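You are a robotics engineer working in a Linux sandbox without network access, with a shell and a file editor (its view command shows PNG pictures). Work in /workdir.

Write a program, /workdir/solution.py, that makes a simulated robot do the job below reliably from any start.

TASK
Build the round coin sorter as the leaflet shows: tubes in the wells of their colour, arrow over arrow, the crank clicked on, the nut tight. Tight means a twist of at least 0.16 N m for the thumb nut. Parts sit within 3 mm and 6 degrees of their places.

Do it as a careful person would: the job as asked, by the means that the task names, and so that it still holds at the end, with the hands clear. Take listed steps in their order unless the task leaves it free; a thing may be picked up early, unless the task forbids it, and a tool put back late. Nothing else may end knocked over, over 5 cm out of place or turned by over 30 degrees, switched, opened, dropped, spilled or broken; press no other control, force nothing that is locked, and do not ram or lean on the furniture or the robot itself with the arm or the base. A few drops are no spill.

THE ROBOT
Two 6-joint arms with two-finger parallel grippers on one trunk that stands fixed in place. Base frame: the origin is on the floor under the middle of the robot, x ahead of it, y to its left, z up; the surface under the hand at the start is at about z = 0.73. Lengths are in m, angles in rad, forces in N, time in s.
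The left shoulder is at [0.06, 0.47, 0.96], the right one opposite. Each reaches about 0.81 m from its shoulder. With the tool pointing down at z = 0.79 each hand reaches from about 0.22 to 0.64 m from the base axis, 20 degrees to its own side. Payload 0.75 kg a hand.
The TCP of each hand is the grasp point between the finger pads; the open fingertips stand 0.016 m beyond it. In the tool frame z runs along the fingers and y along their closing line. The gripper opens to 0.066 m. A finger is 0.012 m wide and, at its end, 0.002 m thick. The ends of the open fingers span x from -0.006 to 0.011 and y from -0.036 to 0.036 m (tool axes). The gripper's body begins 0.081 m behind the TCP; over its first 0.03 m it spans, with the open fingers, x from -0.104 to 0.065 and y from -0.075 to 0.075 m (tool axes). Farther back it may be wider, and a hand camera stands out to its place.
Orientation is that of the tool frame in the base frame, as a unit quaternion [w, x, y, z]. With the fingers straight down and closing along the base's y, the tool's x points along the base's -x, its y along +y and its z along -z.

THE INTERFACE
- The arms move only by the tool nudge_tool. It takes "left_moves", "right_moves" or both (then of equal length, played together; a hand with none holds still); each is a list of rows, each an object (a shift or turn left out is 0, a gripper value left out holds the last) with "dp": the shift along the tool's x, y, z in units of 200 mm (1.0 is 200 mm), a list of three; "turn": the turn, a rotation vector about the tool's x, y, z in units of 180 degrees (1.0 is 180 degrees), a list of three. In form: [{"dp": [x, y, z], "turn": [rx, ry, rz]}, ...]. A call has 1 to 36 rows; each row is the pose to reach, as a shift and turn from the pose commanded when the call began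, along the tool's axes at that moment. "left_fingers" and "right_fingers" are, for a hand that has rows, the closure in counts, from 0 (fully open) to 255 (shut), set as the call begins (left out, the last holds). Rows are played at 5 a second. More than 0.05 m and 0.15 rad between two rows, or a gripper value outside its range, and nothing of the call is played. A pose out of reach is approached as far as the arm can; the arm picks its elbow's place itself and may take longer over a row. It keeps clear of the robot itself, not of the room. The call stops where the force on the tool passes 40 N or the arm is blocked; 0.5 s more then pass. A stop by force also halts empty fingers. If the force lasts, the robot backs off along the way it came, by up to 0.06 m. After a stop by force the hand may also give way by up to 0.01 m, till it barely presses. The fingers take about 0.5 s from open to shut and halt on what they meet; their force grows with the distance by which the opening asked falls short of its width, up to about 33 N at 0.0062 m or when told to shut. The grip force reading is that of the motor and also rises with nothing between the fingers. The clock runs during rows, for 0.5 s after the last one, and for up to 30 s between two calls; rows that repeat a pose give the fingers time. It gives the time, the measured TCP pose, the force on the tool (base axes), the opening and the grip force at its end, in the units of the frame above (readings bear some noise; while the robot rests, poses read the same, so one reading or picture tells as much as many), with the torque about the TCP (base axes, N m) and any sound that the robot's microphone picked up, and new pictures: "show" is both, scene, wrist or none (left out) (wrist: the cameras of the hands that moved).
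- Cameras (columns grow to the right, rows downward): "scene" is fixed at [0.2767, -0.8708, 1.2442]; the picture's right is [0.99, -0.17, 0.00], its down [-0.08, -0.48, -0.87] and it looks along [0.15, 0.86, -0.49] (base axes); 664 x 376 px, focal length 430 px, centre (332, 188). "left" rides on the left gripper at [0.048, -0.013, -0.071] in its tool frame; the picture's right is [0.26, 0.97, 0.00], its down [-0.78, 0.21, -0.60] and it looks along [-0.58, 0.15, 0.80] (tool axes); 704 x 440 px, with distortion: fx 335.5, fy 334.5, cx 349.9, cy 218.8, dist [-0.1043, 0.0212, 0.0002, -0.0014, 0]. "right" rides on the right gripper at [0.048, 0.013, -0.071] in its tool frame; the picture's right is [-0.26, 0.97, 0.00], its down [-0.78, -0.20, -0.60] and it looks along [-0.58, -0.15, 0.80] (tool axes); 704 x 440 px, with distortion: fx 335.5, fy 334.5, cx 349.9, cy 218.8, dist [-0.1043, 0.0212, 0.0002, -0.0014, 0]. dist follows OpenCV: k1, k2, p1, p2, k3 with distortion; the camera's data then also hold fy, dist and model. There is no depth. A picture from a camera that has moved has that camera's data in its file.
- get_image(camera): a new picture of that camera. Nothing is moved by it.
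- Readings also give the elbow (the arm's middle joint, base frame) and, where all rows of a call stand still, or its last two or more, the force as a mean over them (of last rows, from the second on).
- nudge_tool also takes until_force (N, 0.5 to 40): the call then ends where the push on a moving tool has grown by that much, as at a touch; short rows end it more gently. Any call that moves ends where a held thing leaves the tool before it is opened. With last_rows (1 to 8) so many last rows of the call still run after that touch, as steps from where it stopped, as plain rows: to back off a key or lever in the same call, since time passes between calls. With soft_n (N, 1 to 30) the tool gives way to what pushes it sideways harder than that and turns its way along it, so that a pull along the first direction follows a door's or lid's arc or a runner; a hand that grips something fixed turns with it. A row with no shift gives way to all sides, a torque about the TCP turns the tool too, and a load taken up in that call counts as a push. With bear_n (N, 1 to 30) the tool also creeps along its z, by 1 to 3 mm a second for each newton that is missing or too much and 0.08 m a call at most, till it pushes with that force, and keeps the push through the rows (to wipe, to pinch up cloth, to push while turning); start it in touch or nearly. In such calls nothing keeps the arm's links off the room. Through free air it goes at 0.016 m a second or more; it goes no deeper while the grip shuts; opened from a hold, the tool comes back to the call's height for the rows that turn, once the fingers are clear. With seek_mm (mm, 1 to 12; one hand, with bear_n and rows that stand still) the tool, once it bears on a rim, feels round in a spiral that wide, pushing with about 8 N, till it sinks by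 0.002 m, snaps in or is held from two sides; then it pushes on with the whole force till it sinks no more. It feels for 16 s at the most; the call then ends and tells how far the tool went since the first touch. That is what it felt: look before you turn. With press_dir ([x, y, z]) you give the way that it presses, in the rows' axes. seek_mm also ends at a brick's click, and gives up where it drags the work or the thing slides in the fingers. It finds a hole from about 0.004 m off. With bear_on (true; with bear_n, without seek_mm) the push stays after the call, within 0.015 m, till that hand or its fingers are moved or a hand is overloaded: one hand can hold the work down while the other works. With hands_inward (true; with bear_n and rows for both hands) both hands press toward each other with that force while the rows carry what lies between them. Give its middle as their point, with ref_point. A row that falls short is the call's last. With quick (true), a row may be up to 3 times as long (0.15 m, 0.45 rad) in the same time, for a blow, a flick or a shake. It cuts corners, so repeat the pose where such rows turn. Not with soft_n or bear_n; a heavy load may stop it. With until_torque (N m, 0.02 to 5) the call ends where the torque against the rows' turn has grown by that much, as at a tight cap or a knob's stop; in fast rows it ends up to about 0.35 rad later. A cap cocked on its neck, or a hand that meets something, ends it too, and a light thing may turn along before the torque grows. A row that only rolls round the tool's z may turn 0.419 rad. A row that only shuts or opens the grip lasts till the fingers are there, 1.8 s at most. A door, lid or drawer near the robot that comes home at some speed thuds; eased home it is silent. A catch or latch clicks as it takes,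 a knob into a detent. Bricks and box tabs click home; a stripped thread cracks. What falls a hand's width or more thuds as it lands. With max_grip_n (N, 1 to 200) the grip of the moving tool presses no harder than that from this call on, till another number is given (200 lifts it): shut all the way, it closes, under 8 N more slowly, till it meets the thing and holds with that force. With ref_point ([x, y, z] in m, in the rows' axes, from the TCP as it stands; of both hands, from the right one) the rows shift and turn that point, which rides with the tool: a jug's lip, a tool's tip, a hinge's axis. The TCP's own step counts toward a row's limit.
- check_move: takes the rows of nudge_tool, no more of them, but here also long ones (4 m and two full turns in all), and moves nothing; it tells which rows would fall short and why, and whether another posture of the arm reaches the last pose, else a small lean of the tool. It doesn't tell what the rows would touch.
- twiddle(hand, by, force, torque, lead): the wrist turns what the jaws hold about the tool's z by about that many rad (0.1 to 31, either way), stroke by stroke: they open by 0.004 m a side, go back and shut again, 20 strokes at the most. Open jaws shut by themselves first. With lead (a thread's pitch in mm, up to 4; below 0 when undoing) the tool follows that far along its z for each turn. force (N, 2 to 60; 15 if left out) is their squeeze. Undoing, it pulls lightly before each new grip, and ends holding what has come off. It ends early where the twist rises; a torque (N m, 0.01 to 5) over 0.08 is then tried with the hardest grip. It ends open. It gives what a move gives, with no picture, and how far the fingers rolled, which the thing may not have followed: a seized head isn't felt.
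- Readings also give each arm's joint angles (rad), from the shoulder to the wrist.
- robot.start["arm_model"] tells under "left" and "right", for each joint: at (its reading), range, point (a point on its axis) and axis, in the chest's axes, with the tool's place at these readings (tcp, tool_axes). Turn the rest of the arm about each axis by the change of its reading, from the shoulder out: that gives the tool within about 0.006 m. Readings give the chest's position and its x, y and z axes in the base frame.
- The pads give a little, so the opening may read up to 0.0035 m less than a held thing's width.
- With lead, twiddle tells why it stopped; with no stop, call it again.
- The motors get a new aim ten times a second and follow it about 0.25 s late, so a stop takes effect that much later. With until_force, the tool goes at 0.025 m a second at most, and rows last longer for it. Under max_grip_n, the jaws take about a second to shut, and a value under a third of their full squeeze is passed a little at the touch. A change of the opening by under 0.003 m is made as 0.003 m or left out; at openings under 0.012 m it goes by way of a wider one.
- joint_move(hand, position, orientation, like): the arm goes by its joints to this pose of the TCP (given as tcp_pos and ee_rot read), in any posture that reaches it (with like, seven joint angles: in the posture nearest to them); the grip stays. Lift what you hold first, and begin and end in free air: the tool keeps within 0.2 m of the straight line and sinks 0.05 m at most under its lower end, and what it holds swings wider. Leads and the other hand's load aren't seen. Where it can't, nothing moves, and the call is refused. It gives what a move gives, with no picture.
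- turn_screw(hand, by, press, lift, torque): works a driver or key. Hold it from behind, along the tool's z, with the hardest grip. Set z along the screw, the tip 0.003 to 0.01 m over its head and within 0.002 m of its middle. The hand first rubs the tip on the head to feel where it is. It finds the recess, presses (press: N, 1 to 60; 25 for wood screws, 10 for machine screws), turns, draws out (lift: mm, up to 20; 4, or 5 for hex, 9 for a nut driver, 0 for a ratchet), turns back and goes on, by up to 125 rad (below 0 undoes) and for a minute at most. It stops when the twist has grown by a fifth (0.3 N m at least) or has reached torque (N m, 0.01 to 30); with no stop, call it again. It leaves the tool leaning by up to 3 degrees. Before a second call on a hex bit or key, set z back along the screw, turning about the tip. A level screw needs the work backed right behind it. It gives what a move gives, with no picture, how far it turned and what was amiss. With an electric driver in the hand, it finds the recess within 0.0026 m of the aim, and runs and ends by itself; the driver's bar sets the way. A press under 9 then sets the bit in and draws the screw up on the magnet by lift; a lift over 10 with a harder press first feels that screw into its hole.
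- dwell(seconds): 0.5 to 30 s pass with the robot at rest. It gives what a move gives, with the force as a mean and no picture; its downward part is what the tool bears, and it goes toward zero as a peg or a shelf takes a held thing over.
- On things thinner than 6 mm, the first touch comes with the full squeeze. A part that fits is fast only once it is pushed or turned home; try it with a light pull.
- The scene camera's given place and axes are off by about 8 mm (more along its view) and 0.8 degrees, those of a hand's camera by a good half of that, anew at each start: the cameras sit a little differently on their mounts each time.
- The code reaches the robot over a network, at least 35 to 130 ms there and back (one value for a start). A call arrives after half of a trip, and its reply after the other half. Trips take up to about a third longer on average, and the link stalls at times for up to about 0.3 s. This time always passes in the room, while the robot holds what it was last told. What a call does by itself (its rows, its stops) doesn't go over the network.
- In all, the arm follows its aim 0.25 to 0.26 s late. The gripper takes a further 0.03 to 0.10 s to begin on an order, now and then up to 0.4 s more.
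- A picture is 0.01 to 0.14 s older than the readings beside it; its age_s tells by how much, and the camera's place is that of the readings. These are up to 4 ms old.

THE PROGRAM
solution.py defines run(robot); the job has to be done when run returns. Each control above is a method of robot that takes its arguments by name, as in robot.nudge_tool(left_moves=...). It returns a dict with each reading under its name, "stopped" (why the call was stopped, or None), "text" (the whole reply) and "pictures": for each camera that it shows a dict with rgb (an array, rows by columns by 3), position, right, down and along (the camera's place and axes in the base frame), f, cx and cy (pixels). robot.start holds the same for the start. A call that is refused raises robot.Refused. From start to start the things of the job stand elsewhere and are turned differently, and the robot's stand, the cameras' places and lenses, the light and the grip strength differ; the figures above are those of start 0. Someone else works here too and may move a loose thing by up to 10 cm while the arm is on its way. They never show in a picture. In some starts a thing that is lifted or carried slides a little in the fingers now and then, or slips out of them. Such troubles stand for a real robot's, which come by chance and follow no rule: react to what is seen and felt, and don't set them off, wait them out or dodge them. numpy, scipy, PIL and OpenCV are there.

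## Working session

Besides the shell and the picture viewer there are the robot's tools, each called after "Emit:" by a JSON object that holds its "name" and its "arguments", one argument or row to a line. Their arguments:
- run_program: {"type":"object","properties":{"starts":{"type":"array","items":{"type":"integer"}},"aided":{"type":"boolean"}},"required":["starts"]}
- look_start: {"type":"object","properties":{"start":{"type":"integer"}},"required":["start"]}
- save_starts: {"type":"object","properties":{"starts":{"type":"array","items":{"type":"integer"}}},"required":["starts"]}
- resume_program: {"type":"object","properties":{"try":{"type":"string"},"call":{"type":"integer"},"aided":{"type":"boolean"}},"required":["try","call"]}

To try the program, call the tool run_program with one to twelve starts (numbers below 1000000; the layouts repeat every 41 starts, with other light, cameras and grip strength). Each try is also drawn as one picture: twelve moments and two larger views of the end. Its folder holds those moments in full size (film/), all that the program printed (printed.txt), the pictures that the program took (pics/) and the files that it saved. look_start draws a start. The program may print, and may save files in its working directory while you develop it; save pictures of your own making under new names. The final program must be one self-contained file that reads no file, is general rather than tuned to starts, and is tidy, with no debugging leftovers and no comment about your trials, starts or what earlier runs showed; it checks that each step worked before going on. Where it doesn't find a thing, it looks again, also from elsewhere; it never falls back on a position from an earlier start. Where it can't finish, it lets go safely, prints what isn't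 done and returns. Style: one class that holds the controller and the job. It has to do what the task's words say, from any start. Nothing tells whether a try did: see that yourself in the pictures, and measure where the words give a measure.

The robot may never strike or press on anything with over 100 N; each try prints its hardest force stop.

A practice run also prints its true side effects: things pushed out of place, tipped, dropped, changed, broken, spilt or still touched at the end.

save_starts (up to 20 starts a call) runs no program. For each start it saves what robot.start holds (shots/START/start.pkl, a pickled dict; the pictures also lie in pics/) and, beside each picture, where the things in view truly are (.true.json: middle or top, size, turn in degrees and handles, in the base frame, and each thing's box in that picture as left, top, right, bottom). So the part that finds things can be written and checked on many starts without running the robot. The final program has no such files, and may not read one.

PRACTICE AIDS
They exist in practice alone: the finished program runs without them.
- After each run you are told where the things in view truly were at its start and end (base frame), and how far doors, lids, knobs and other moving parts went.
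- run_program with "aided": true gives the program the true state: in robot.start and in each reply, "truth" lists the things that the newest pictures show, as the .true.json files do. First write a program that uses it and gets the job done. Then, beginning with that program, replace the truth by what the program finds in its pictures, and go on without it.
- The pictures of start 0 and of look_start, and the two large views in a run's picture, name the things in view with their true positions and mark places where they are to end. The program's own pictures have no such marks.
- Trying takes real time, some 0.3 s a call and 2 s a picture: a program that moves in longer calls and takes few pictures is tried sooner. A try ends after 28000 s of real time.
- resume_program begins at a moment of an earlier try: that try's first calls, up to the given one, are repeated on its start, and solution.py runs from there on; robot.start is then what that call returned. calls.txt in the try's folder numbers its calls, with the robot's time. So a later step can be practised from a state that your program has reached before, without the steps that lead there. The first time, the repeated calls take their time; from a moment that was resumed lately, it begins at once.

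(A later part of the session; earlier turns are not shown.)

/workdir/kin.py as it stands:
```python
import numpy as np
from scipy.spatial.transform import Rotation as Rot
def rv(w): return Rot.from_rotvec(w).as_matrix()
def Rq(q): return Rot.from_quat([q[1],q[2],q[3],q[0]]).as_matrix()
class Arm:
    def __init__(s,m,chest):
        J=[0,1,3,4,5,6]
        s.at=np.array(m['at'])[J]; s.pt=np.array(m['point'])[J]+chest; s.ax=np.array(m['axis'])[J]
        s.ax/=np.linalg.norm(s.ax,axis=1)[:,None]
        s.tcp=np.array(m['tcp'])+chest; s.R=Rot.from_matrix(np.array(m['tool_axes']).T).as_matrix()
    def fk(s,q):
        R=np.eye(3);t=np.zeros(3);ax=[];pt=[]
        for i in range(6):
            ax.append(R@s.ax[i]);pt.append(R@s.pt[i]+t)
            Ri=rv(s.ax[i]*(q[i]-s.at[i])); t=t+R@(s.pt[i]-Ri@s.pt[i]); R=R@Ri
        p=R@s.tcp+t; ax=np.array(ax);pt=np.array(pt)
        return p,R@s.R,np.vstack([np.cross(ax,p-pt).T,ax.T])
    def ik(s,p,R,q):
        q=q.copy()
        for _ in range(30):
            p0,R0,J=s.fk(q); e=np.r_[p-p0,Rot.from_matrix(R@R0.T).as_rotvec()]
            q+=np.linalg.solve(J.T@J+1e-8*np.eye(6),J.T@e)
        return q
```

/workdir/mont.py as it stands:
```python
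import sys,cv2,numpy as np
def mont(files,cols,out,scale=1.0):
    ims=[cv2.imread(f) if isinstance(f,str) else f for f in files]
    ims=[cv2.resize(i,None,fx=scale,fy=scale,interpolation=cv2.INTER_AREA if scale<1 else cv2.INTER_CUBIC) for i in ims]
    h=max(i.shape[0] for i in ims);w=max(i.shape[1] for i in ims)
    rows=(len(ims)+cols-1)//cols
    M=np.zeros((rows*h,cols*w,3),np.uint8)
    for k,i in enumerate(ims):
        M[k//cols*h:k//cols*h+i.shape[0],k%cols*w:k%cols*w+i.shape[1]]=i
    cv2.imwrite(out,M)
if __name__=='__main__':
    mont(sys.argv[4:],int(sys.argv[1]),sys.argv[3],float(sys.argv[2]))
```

```bash
cd /workdir; cat > vis0.py <<'E'
import numpy as np,cv2,pickle
from scipy.spatial.transform import Rotation as Rot
def rv(w): return Rot.from_rotvec(w).as_matrix()
def Rq(q): return Rot.from_quat([q[1],q[2],q[3],q[0]]).as_matrix()
class View:
    def __init__(s,pic):
        s.rgb=pic['rgb']; s.img=cv2.GaussianBlur(pic['rgb'].astype(np.float32),(0,0),0.7)
        s.R=Rot.from_matrix(np.array([pic['right'],pic['down'],pic['along']]).T).as_matrix(); s.c=np.array(pic['position'],float)
        s.f=np.array([pic['f'],pic.get('fy',pic['f'])]); s.pp=np.array([pic['cx'],pic['cy']]); s.d=np.array(pic.get('dist',np.zeros(5)),float)
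        s.R0=s.R.copy(); s.c0=s.c.copy()
    def pc(s,P):
        z=np.maximum(P[...,2],1e-3); x=P[...,0]/z;y=P[...,1]/z; r2=np.minimum(x*x+y*y,4); k1,k2,p1,p2,k3=s.d
        g=1+r2*(k1+r2*(k2+r2*k3))
        return np.stack([x*g+2*p1*x*y+p2*(r2+2*x*x),y*g+p1*(r2+2*y*y)+2*p2*x*y],-1)*s.f+s.pp-0.5
    def proj(s,P): return s.pc((np.asarray(P)-s.c)@s.R)
    def rayc(s,uv):
        uv=np.asarray(uv,float).reshape(-1,1,2)+0.5
        K=np.array([[s.f[0],0,s.pp[0]],[0,s.f[1],s.pp[1]],[0,0,1]])
        n=cv2.undistortPointsIter(uv,K,s.d,None,None,(3,30,1e-9)).reshape(-1,2)
        return np.c_[n,np.ones(len(n))]
    def onz(s,uv,z):
        r=s.rayc(uv)@s.R.T; return s.c+r*((z-s.c[2])/r[:,2])[:,None]
    def top(s,c,z,half,res):
        g=np.arange(-half,half,res); X,Y=np.meshgrid(g,g)
        P=np.stack([c[0]-Y,c[1]-X,np.full_like(X,z)],-1); uv=s.proj(P).astype(np.float32)
        return cv2.remap(s.rgb,uv[...,0],uv[...,1],cv2.INTER_CUBIC)
def load(run):
    L=pickle.load(open(run+'/log.pkl','rb'))
    for e in L:
        if e['o'].get('pictures'): e['v']=View(e['o']['pictures'][e['h']])
    return L
E
python3 - <<'E'
from vis0 import *
from mont import mont
L=load('runs/004_start0')
ims=[]
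for i in [1,3,4,6,8,10,11,56]:
    im=L[i]['v'].top([.474,-.06],.752,.12,.0005)[:,:,::-1].copy()
    for k in range(0,480,40): cv2.line(im,(k,0),(k,479),(90,90,90),1);cv2.line(im,(0,k),(479,k),(90,90,90),1)
    cv2.rectangle(im,(60,60),(420,420),(0,255,0),1)
    ims.append(im)
mont(ims,4,'v/m.png')
E
```

```text
(no output)
```

View /workdir/v/m.png

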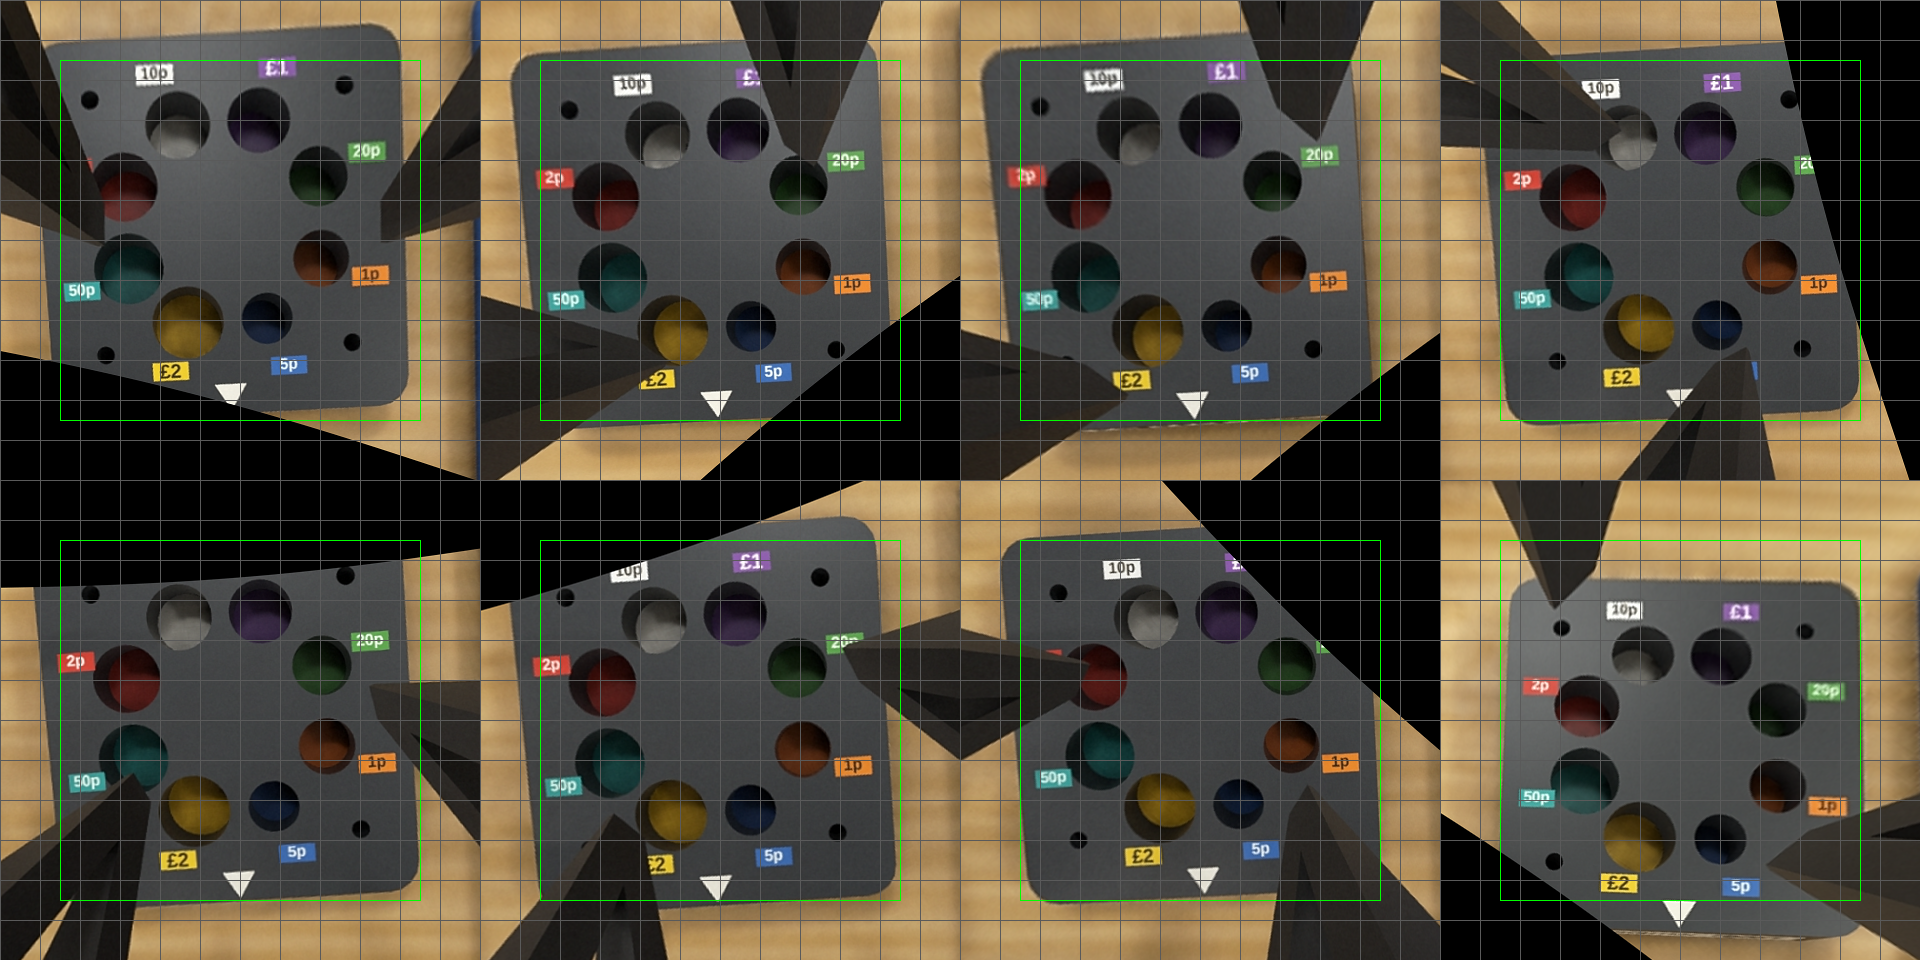

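```bash
cd /workdir; cat >> vis0.py <<'E'
from scipy.ndimage import map_coordinates
def circle(c,r,n=24):
    a=(np.arange(n)+.5)*2*np.pi/n; u=np.c_[np.cos(a),np.sin(a),0*a]
    return np.c_[np.asarray(c)+r*u,np.c_[-u[:,1],u[:,0],0*a]]
def line(a,b,n,m=0.15):
    a=np.array(a,float);b=np.array(b,float);t=np.linspace(m,1-m,n)[:,None]
    return np.c_[a+(b-a)*t,np.tile((b-a)/np.linalg.norm(b-a),(n,1))]
def poly(ps,n,m=0.2): return np.vstack([line(ps[i],ps[(i+1)%len(ps)],n if np.isscalar(n) else n[i],m) for i in range(len(ps))])
def samp(img,uv):
    sh=uv.shape[:-1]; u=uv.reshape(-1,2)
    x=np.clip(u[:,0],0,img.shape[1]-1.001);y=np.clip(u[:,1],0,img.shape[0]-1.001);i=x.astype(int);j=y.astype(int);a=(x-i)[:,None];b=(y-j)[:,None]
    return ((img[j,i]*(1-a)+img[j,i+1]*a)*(1-b)+(img[j+1,i]*(1-a)+img[j+1,i+1]*a)*b).reshape(*sh,-1)
def edges(v,uv,n,rad,thr=2.5):
    t=np.arange(-rad-1,rad+1.01,0.5); tg=np.c_[-n[:,1],n[:,0]]
    pr=sum(samp(v.img,uv[:,None]+t[None,:,None]*n[:,None]+k*tg[:,None]) for k in(-1,0,1))/3
    g=np.linalg.norm(pr[:,2:]-pr[:,:-2],axis=2)/1.73; t=t[1:-1]
    pk=(g[:,1:-1]>=g[:,:-2])&(g[:,1:-1]>g[:,2:])
    sc=np.where(pk,np.sqrt(g[:,1:-1])*np.exp(-0.5*(t[1:-1]/rad)**2),0); k=sc.argmax(1)+1; i=np.arange(len(uv))
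    a,b,c=g[i,k-1],g[i,k],g[i,k+1]; d=t[k]+0.25*(a-c)/np.minimum(a-2*b+c,-1e-6)
    H,W=v.img.shape[:2]
    ok=(sc.max(1)>0)&(b>thr)&(uv[:,0]>3)&(uv[:,0]<W-4)&(uv[:,1]>3)&(uv[:,1]<H-4)
    if hasattr(v,'mask'): ok&=v.mask[np.clip(uv[:,1].astype(int),0,H-1),np.clip(uv[:,0].astype(int),0,W-1)]==0
    return np.where(ok,d,0),ok
def normals(v,M):
    uv=v.proj(M[:,:3]); t=v.proj(M[:,:3]+1e-4*M[:,3:6])-uv; t/=np.linalg.norm(t,axis=1)[:,None]+1e-12
    return uv,np.c_[t[:,1],-t[:,0]]
def place(M,R,t): return np.c_[M[:,:3]@R.T+t,M[:,3:6]@R.T]
def rz(a): return rv([0,0,a])
def gfit(fn,x,rads,sig=None,eps=1e-5,it=2):
    # fn(x)-> list of (view, M world); views may be re-posed by fn
    x=np.array(x,float);x0=x.copy()
    W=np.zeros(len(x)) if sig is None else 1/np.array(sig,float)**2
    for rad in rads:
        obs=[]
        for v,M in fn(x):
            uv,n=normals(v,M); d,ok=edges(v,uv,n,rad); obs.append((uv+d[:,None]*n,n,ok))
        res=lambda x:np.concatenate([(((v.proj(M[:,:3])-q)*n).sum(1))[ok] for (v,M),(q,n,ok) in zip(fn(x),obs)])
        r=res(x); J=np.stack([(res(x+eps*e)-r)/eps for e in np.eye(len(x))],1)
        dx=np.zeros(len(x))
        for _ in range(6):
            rr=r+J@dx; w=1/(1+(rr/max(0.3,rad/5))**2)**2/0.3**2
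            H=J.T@(J*w[:,None])+np.diag(W+1e-3); dx=-np.linalg.solve(H,J.T@(w*r)+W*(x-x0))
        x=x+dx
    r=res(x)
    return x,r,np.sqrt(np.diag(np.linalg.inv(H)))
def fingermask(L,h):
    ims=np.array([e['v'].rgb.max(2) for e in L if e['h']==h and 'v' in e and e['tag']!='fing'])
    m=(np.percentile(ims,80,axis=0)<95).astype(np.uint8)
    return cv2.dilate(cv2.morphologyEx(m,cv2.MORPH_CLOSE,np.ones((9,9),np.uint8)),np.ones((9,9),np.uint8))
def draw(v,Ms,col=(0,255,0),im=None,S=1):
    if im is None: im=cv2.resize(v.rgb[:,:,::-1],None,fx=S,fy=S,interpolation=cv2.INTER_CUBIC)
    for p in v.proj(Ms[:,:3]):
        if np.abs(p).max()<3000: cv2.circle(im,tuple(int(a) for a in np.round(((p+.5)*S-.5)*16)),12,col,-1,cv2.LINE_AA,4)
    return im
def match(v,M,c,z,half,yaws,res=0.001,blur=1.5):
    top=v.top(c,z,half,res).astype(np.float32); g=np.arange(-half,half,res); X,Y=np.meshgrid(g,g)
    uv=v.proj(np.stack([c[0]-Y,c[1]-X,np.full_like(X,z)],-1)).astype(np.float32)
    ok=cv2.erode(cv2.remap(1-v.mask,uv[...,0],uv[...,1],cv2.INTER_NEAREST),np.ones((3,3),np.uint8))
    gx=cv2.Sobel(top,-1,1,0)/8;gy=cv2.Sobel(top,-1,0,1)/8
    a=(gx*gx-gy*gy).sum(2);b=2*(gx*gy).sum(2);m=np.hypot(a,b);k=ok/(m+60)
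    a=cv2.GaussianBlur(a*k,(0,0),blur);b=cv2.GaussianBlur(b*k,(0,0),blur)
    best=(-1,)
    for yaw in yaws:
        Q=place(M,rz(yaw),np.zeros(3)); r=int(np.abs(Q[:,:2]).max()/res)+2
        j=np.round(-Q[:,1]/res).astype(int)+r;i=np.round(-Q[:,0]/res).astype(int)+r
        nx,ny=Q[:,3],-Q[:,4]
        ta=np.zeros((2*r+1,)*2,np.float32);tb=ta.copy();np.add.at(ta,(i,j),nx*nx-ny*ny);np.add.at(tb,(i,j),2*nx*ny)
        s=cv2.filter2D(a,-1,ta,borderType=0)+cv2.filter2D(b,-1,tb,borderType=0)
        i,j=np.unravel_index(s.argmax(),s.shape)
        if s[i,j]/len(M)>best[0]: best=(s[i,j]/len(M),c[0]-g[i],c[1]-g[j],yaw)
    return best
E
cat > ba1.py <<'E'
from vis0 import *
from mont import mont
import copy
np.set_printoptions(suppress=True,linewidth=200,precision=2)
L=load('runs/004_start0')
for h in('left','right'):
    m=fingermask(L,h)
    for e in L:
        if e['h']==h and 'v' in e: e['v'].mask=m
ang=np.radians([-22.5,22.5,67.5,112.5,157.5,202.5,247.5,292.5])
g0=np.r_[52,[15.5,16,16.7,17.4,18,12.8,14,14.5],4.4,76,9,5,-90,-78,7.5,90,-92,92]/1000
def base(g):
    M=[circle([g[0]*np.cos(a),g[0]*np.sin(a),0],r,32) for a,r in zip(ang,g[1:9])]
    M+=[circle([sx*PH,sy*PH,0],g[9],16) for sx in(-1,1) for sy in(-1,1)]
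    for k,a in enumerate(ang):
        c=np.array([g[10]*np.cos(a),g[10]*np.sin(a),0])
        if len(g)>19: c[:2]+=g[19+2*k:21+2*k]
        M.append(poly([c+[sx*g[12],sy*g[11],0] for sx,sy in[(1,1),(-1,1),(-1,-1),(1,-1)]],[3,6,3,6]))
    M.append(poly([[g[13],0,0],[g[14],-g[15],0],[g[14],g[15],0]],6))
    M+=[line([-.07,s*g[16],0],[.07,s*g[16],0],20) for s in(-1,1)]+[line([x,-.07,0],[x,.07,0],20) for x in g[17:19]]
    return np.vstack(M)
PH=0.088/2**.5
ids=[i for i,e in enumerate(L) if e['tag']=='base']
B=np.array([.474,-.06,.752])
def pose(v,x):
    w=copy.copy(v); D=rv(x[3:6]); w.R=D@v.R0; w.c=D@(v.c0-B)+B+x[:3]; return w
X=[]
for i in ids:
    v=L[i]['v']; s,x,y,yaw=match(v,base(g0),B,.752,.13,np.radians(np.arange(-6,6.1,1.5)))
    x0=np.r_[rz(-yaw)@(B-[x,y,.752]),0,0,-yaw]
    x,r,sd=gfit(lambda x:[(pose(v,x),place(base(g0),np.eye(3),B))],x0,[10,8,6,4,3,2],[.01]*3+[.05]*3)
    X.append(x)
g=np.r_[g0,np.zeros(16)]
fn=lambda x:[(pose(L[i]['v'],x[35+6*k:41+6*k]),M) for M in [place(base(x[:35]),np.eye(3),B)] for k,i in enumerate(ids)]
x,r,sd=gfit(fn,np.r_[g,np.ravel(X)],[6,5,4,3,2,2],np.r_[[.003]*10,1e-6,[.003]*24,[1]*(6*len(ids))])
print(x[:35]*1000,np.median(abs(r)),len(r))
for k,i in enumerate(ids):
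    y=x[35+6*k:41+6*k];print(i,y[:3]*1000,np.degrees(y[3:]),sd[35+6*k:41+6*k]*1000)
pickle.dump((ids,x),open('ba1.pkl','wb'))
F=fn(x);mont([draw(*F[k],S=1) for k in(1,8,11,12)],2,'v/m.png')
E
time python3 ba1.py
```

```text
[ 52.01  15.35  15.9   16.58  17.3   17.85  12.66  13.8   14.36   4.31  76.     9.09   4.57 -93.35 -79.9    8.29  90.   -94.98  90.03   2.01  -0.79   2.03   0.89   0.88   2.02  -0.76   1.98  -1.87
   0.84  -1.89  -0.78  -0.73  -1.93   0.9    0.77] 0.07566569715543137 7019
1 [-8.67 -8.4  -0.88] [ 0.35  2.8  -3.01] [0.02 0.02 0.04 0.66 0.57 0.24]
2 [-5.81 -7.63 -0.27] [ 0.37  2.82 -3.16] [0.02 0.02 0.04 0.6  0.56 0.24]
3 [-4.52 -7.44 -0.21] [ 0.27  2.73 -3.22] [0.02 0.02 0.04 0.56 0.58 0.22]
4 [-4.59 -9.28 -2.5 ] [ 0.44  2.92 -3.5 ] [0.04 0.03 0.07 0.64 0.63 0.32]
5 [-4.27 -5.58  0.52] [ 0.27  2.57 -2.96] [0.02 0.02 0.04 0.54 0.63 0.23]
6 [-4.19 -4.2  -0.08] [ 0.32  2.29 -3.07] [0.02 0.02 0.04 0.61 0.66 0.21]
7 [-4.72 -3.62 -1.13] [ 0.53  2.14 -3.48] [0.02 0.02 0.04 0.67 0.59 0.21]
8 [-4.39 -6.04 -2.76] [ 0.83  2.31 -3.93] [0.01 0.01 0.04 0.66 0.7  0.2 ]
9 [  1.04 -10.35  -3.22] [ 0.8   2.28 -4.4 ] [0.01 0.01 0.03 0.41 0.59 0.18]
10 [-2.49 -7.85 -3.43] [ 1.05  2.56 -4.08] [0.02 0.02 0.05 0.65 0.82 0.23]
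11 [-4.75 -3.44 -0.5 ] [ 0.45  2.26 -3.26] [0.02 0.02 0.04 0.67 0.59 0.22]
12 [-3.65 -6.38  0.77] [ 0.2   2.61 -2.86] [0.01 0.01 0.03 0.46 0.5  0.2 ]
56 [10.43  2.13  4.21] [ 1.81 -3.99  2.34] [0.04 0.03 0.06 0.63 0.62 0.3 ]
57 [ 5.02 -1.65  4.02] [ 1.54 -3.67  1.58] [0.03 0.02 0.05 0.5  0.48 0.28]
58 [12.54  3.56 10.27] [ 1.29 -4.6   2.64] [0.05 0.03 0.07 0.7  0.65 0.35]
real	0m6.322s
user	0m6.911s
sys	0m0.364s
```

View /workdir/v/m.png

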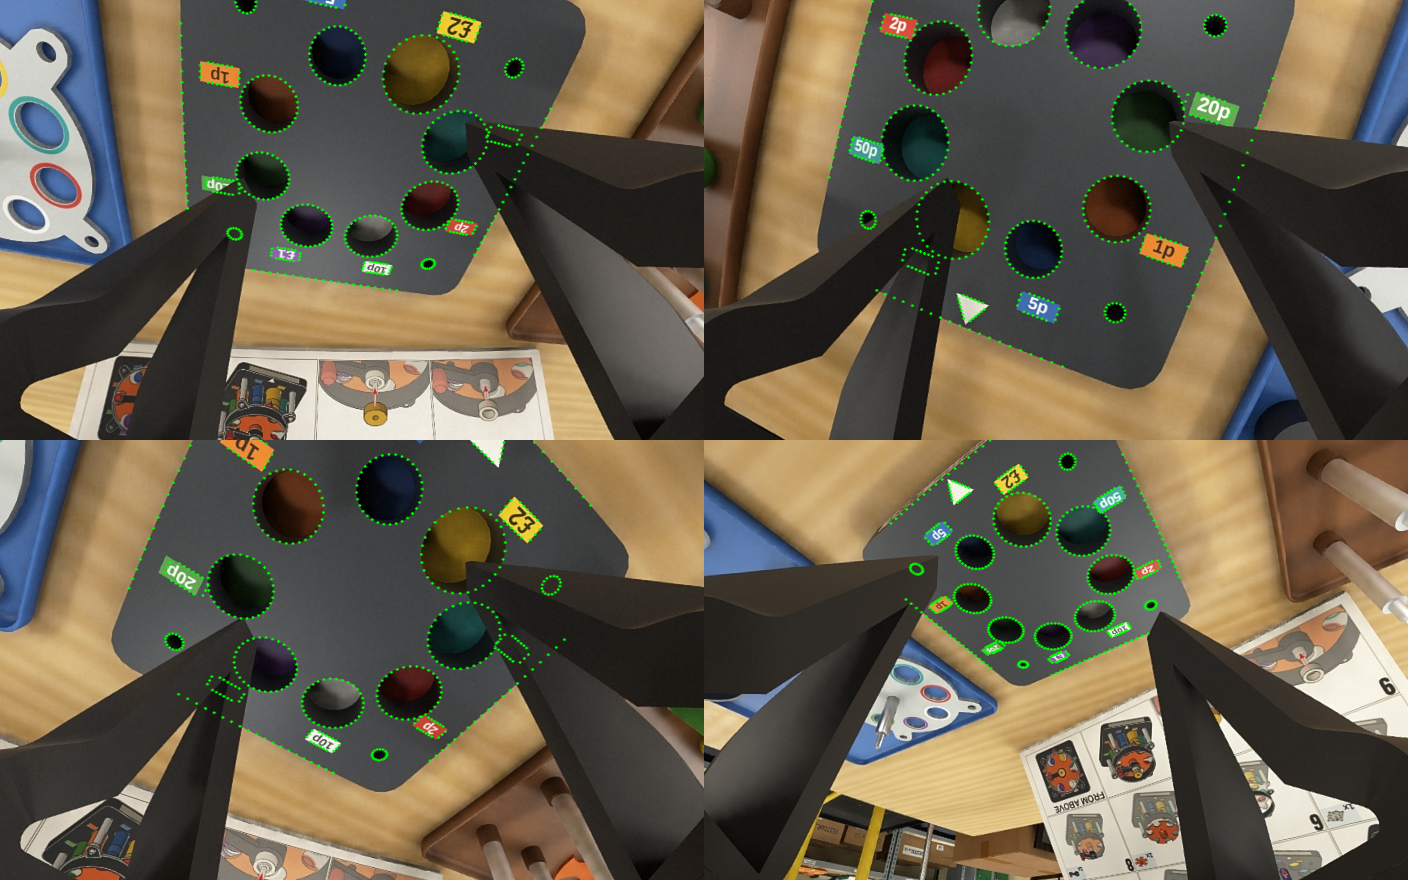

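```bash
cd /workdir; cat > err1.py <<'E'
from vis0 import *
from kin import Arm
from scipy.optimize import least_squares
np.set_printoptions(suppress=True,linewidth=200,precision=2)
L=load('runs/004_start0');S=pickle.load(open('shots/0/start.pkl','rb'))
A={h:Arm(S['arm_model'][h],np.array(S['chest position'])) for h in('left','right')}
ids,x=pickle.load(open('ba1.pkl','rb'));B=np.array([.474,-.06,.752])
D=[]
for k,i in enumerate(ids):
    y=x[35+6*k:41+6*k];v=L[i]['v'];Dr=rv(y[3:]);e=L[i];h=e['h'];o=e['o']
    D.append((h,np.array(o[h+'_joint angles'])[[0,1,3,4,5,6]],np.array(o[h+'_tcp_pos']),Rq(o[h+'_ee_rot']),v,Dr@v.R0,Dr@(v.c0-B)+B+y[:3]+[.0025,0,0]))
for h,q,p,R,v,Rt,ct in D[::5]: print(h,R.T@(v.c0-p)*1000,(R.T@v.R0).T.ravel()*100)
def model(z,h,q,p,R,v):
    p0,R0,J=A[h].fk(q);p1,R1,_=A[h].fk(q+z[:6]); Dr=R1@R0.T
    return Dr@R@rv(z[9:12])@R.T@v.R0, Dr@(v.c0-p+R@z[6:9])+p+p1-p0+z[12:15]
def res(z,pr=False):
    r=[]
    for h,q,p,R,v,Rt,ct in D:
        if h=='right':
            Rm,cm=model(z,h,q,p,R,v); a=np.r_[(Rm@Rt.T@(p-ct)+cm-p)*1000,Rot.from_matrix(Rm@Rt.T).as_rotvec(degrees=True)];r.append(a*[1,1,1,5,5,5])
            if pr: print(a,'tcp err',(Rt@v.R0.T@(p-v.c0)+ct-p)*1000)
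    return np.r_[np.ravel(r),z/np.r_[[.1]*6,[.005]*3,[.01]*3,[.02]*3]]
z=least_squares(res,np.zeros(15)).x;res(z,True);print(np.degrees(z[:6]),z[6:9]*1000,np.degrees(z[9:12]),z[12:]*1000)
E
python3 err1.py
python3 - <<'E'
from vis0 import *
from mont import mont
L=load('runs/004_start0')
ims=[]
for i,c,z,hf in [(17,[.512,-.288],.738,.10),(26,[.334,-.39],.738,.10),(27,[.379,-.254],.752,.05),(54,[.54,.307],.738,.10),(21,[.513,-.428],.748,.025),(32,[.299,-.248],.744,.025)]:
    v=L[i]['v'];D=rv(np.radians([.6,2.5,-3.5] if L[i]['h']=='right' else [1.5,-4,2.3]));c3=np.r_[c,z]
    v.R=D@v.R;v.c=D@(v.c-c3)+c3
    im=v.top(c,z,hf,hf/300)[:,:,::-1].copy()
    for k in range(0,600,60): cv2.line(im,(k,0),(k,599),(90,90,90),1);cv2.line(im,(0,k),(599,k),(90,90,90),1)
    ims.append(im)
mont(ims,3,'v/m.png')
E
```

```text
right [ 48.23  12.57 -71.09] [-25.46  96.71  -0.05 -77.51 -20.44 -59.79 -57.83 -15.18  80.15]
right [ 48.04  12.92 -71.22] [-25.39  96.72   0.13 -77.56 -20.28 -59.78 -57.79 -15.28  80.17]
right [ 48.05  12.82 -71.38] [-25.53  96.69  -0.05 -77.51 -20.5  -59.77 -57.79 -15.22  80.18]
[0.05 0.07 0.03 0.04 0.02 0.02] tcp err [-0.09 -7.35  0.8 ]
[-0.07  0.02 -0.03 -0.   -0.    0.01] tcp err [ 0.92 -7.04  0.75]
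[ 0.09 -0.07 -0.18 -0.01 -0.01 -0.01] tcp err [ 1.17 -6.25  1.07]
[ 0.    0.13 -0.1   0.    0.01  0.04] tcp err [ 1.33 -6.59  0.18]
[ 0.02  0.06  0.01 -0.03 -0.01 -0.03] tcp err [ 1.62 -5.68  0.74]
[-0.02  0.02  0.04  0.01 -0.   -0.02] tcp err [ 1.46 -4.85 -0.24]
[ 0.07 -0.25  0.    0.02  0.    0.  ] tcp err [ 0.57 -4.64 -1.33]
[ 0.03 -0.05  0.14 -0.    0.02 -0.  ] tcp err [ 1.09 -6.61 -2.47]
[-0.07  0.19 -0.01  0.01 -0.02  0.03] tcp err [ 4.23 -9.37 -2.59]
[-0.06  0.01 -0.07 -0.04  0.02  0.04] tcp err [ 2.93 -8.09 -2.82]
[-0.1  -0.02  0.08  0.03  0.02 -0.03] tcp err [ 0.97 -4.48 -0.78]
[ 0.03 -0.12  0.09  0.01  0.03 -0.04] tcp err [ 1.46 -6.24  1.08]
[-0.7  -0.05  0.06  2.22  1.5   1.98] [-0.21 -1.91 -1.13] [-0.07  0.19  0.04] [ 4.27 -2.05 -0.56]
```

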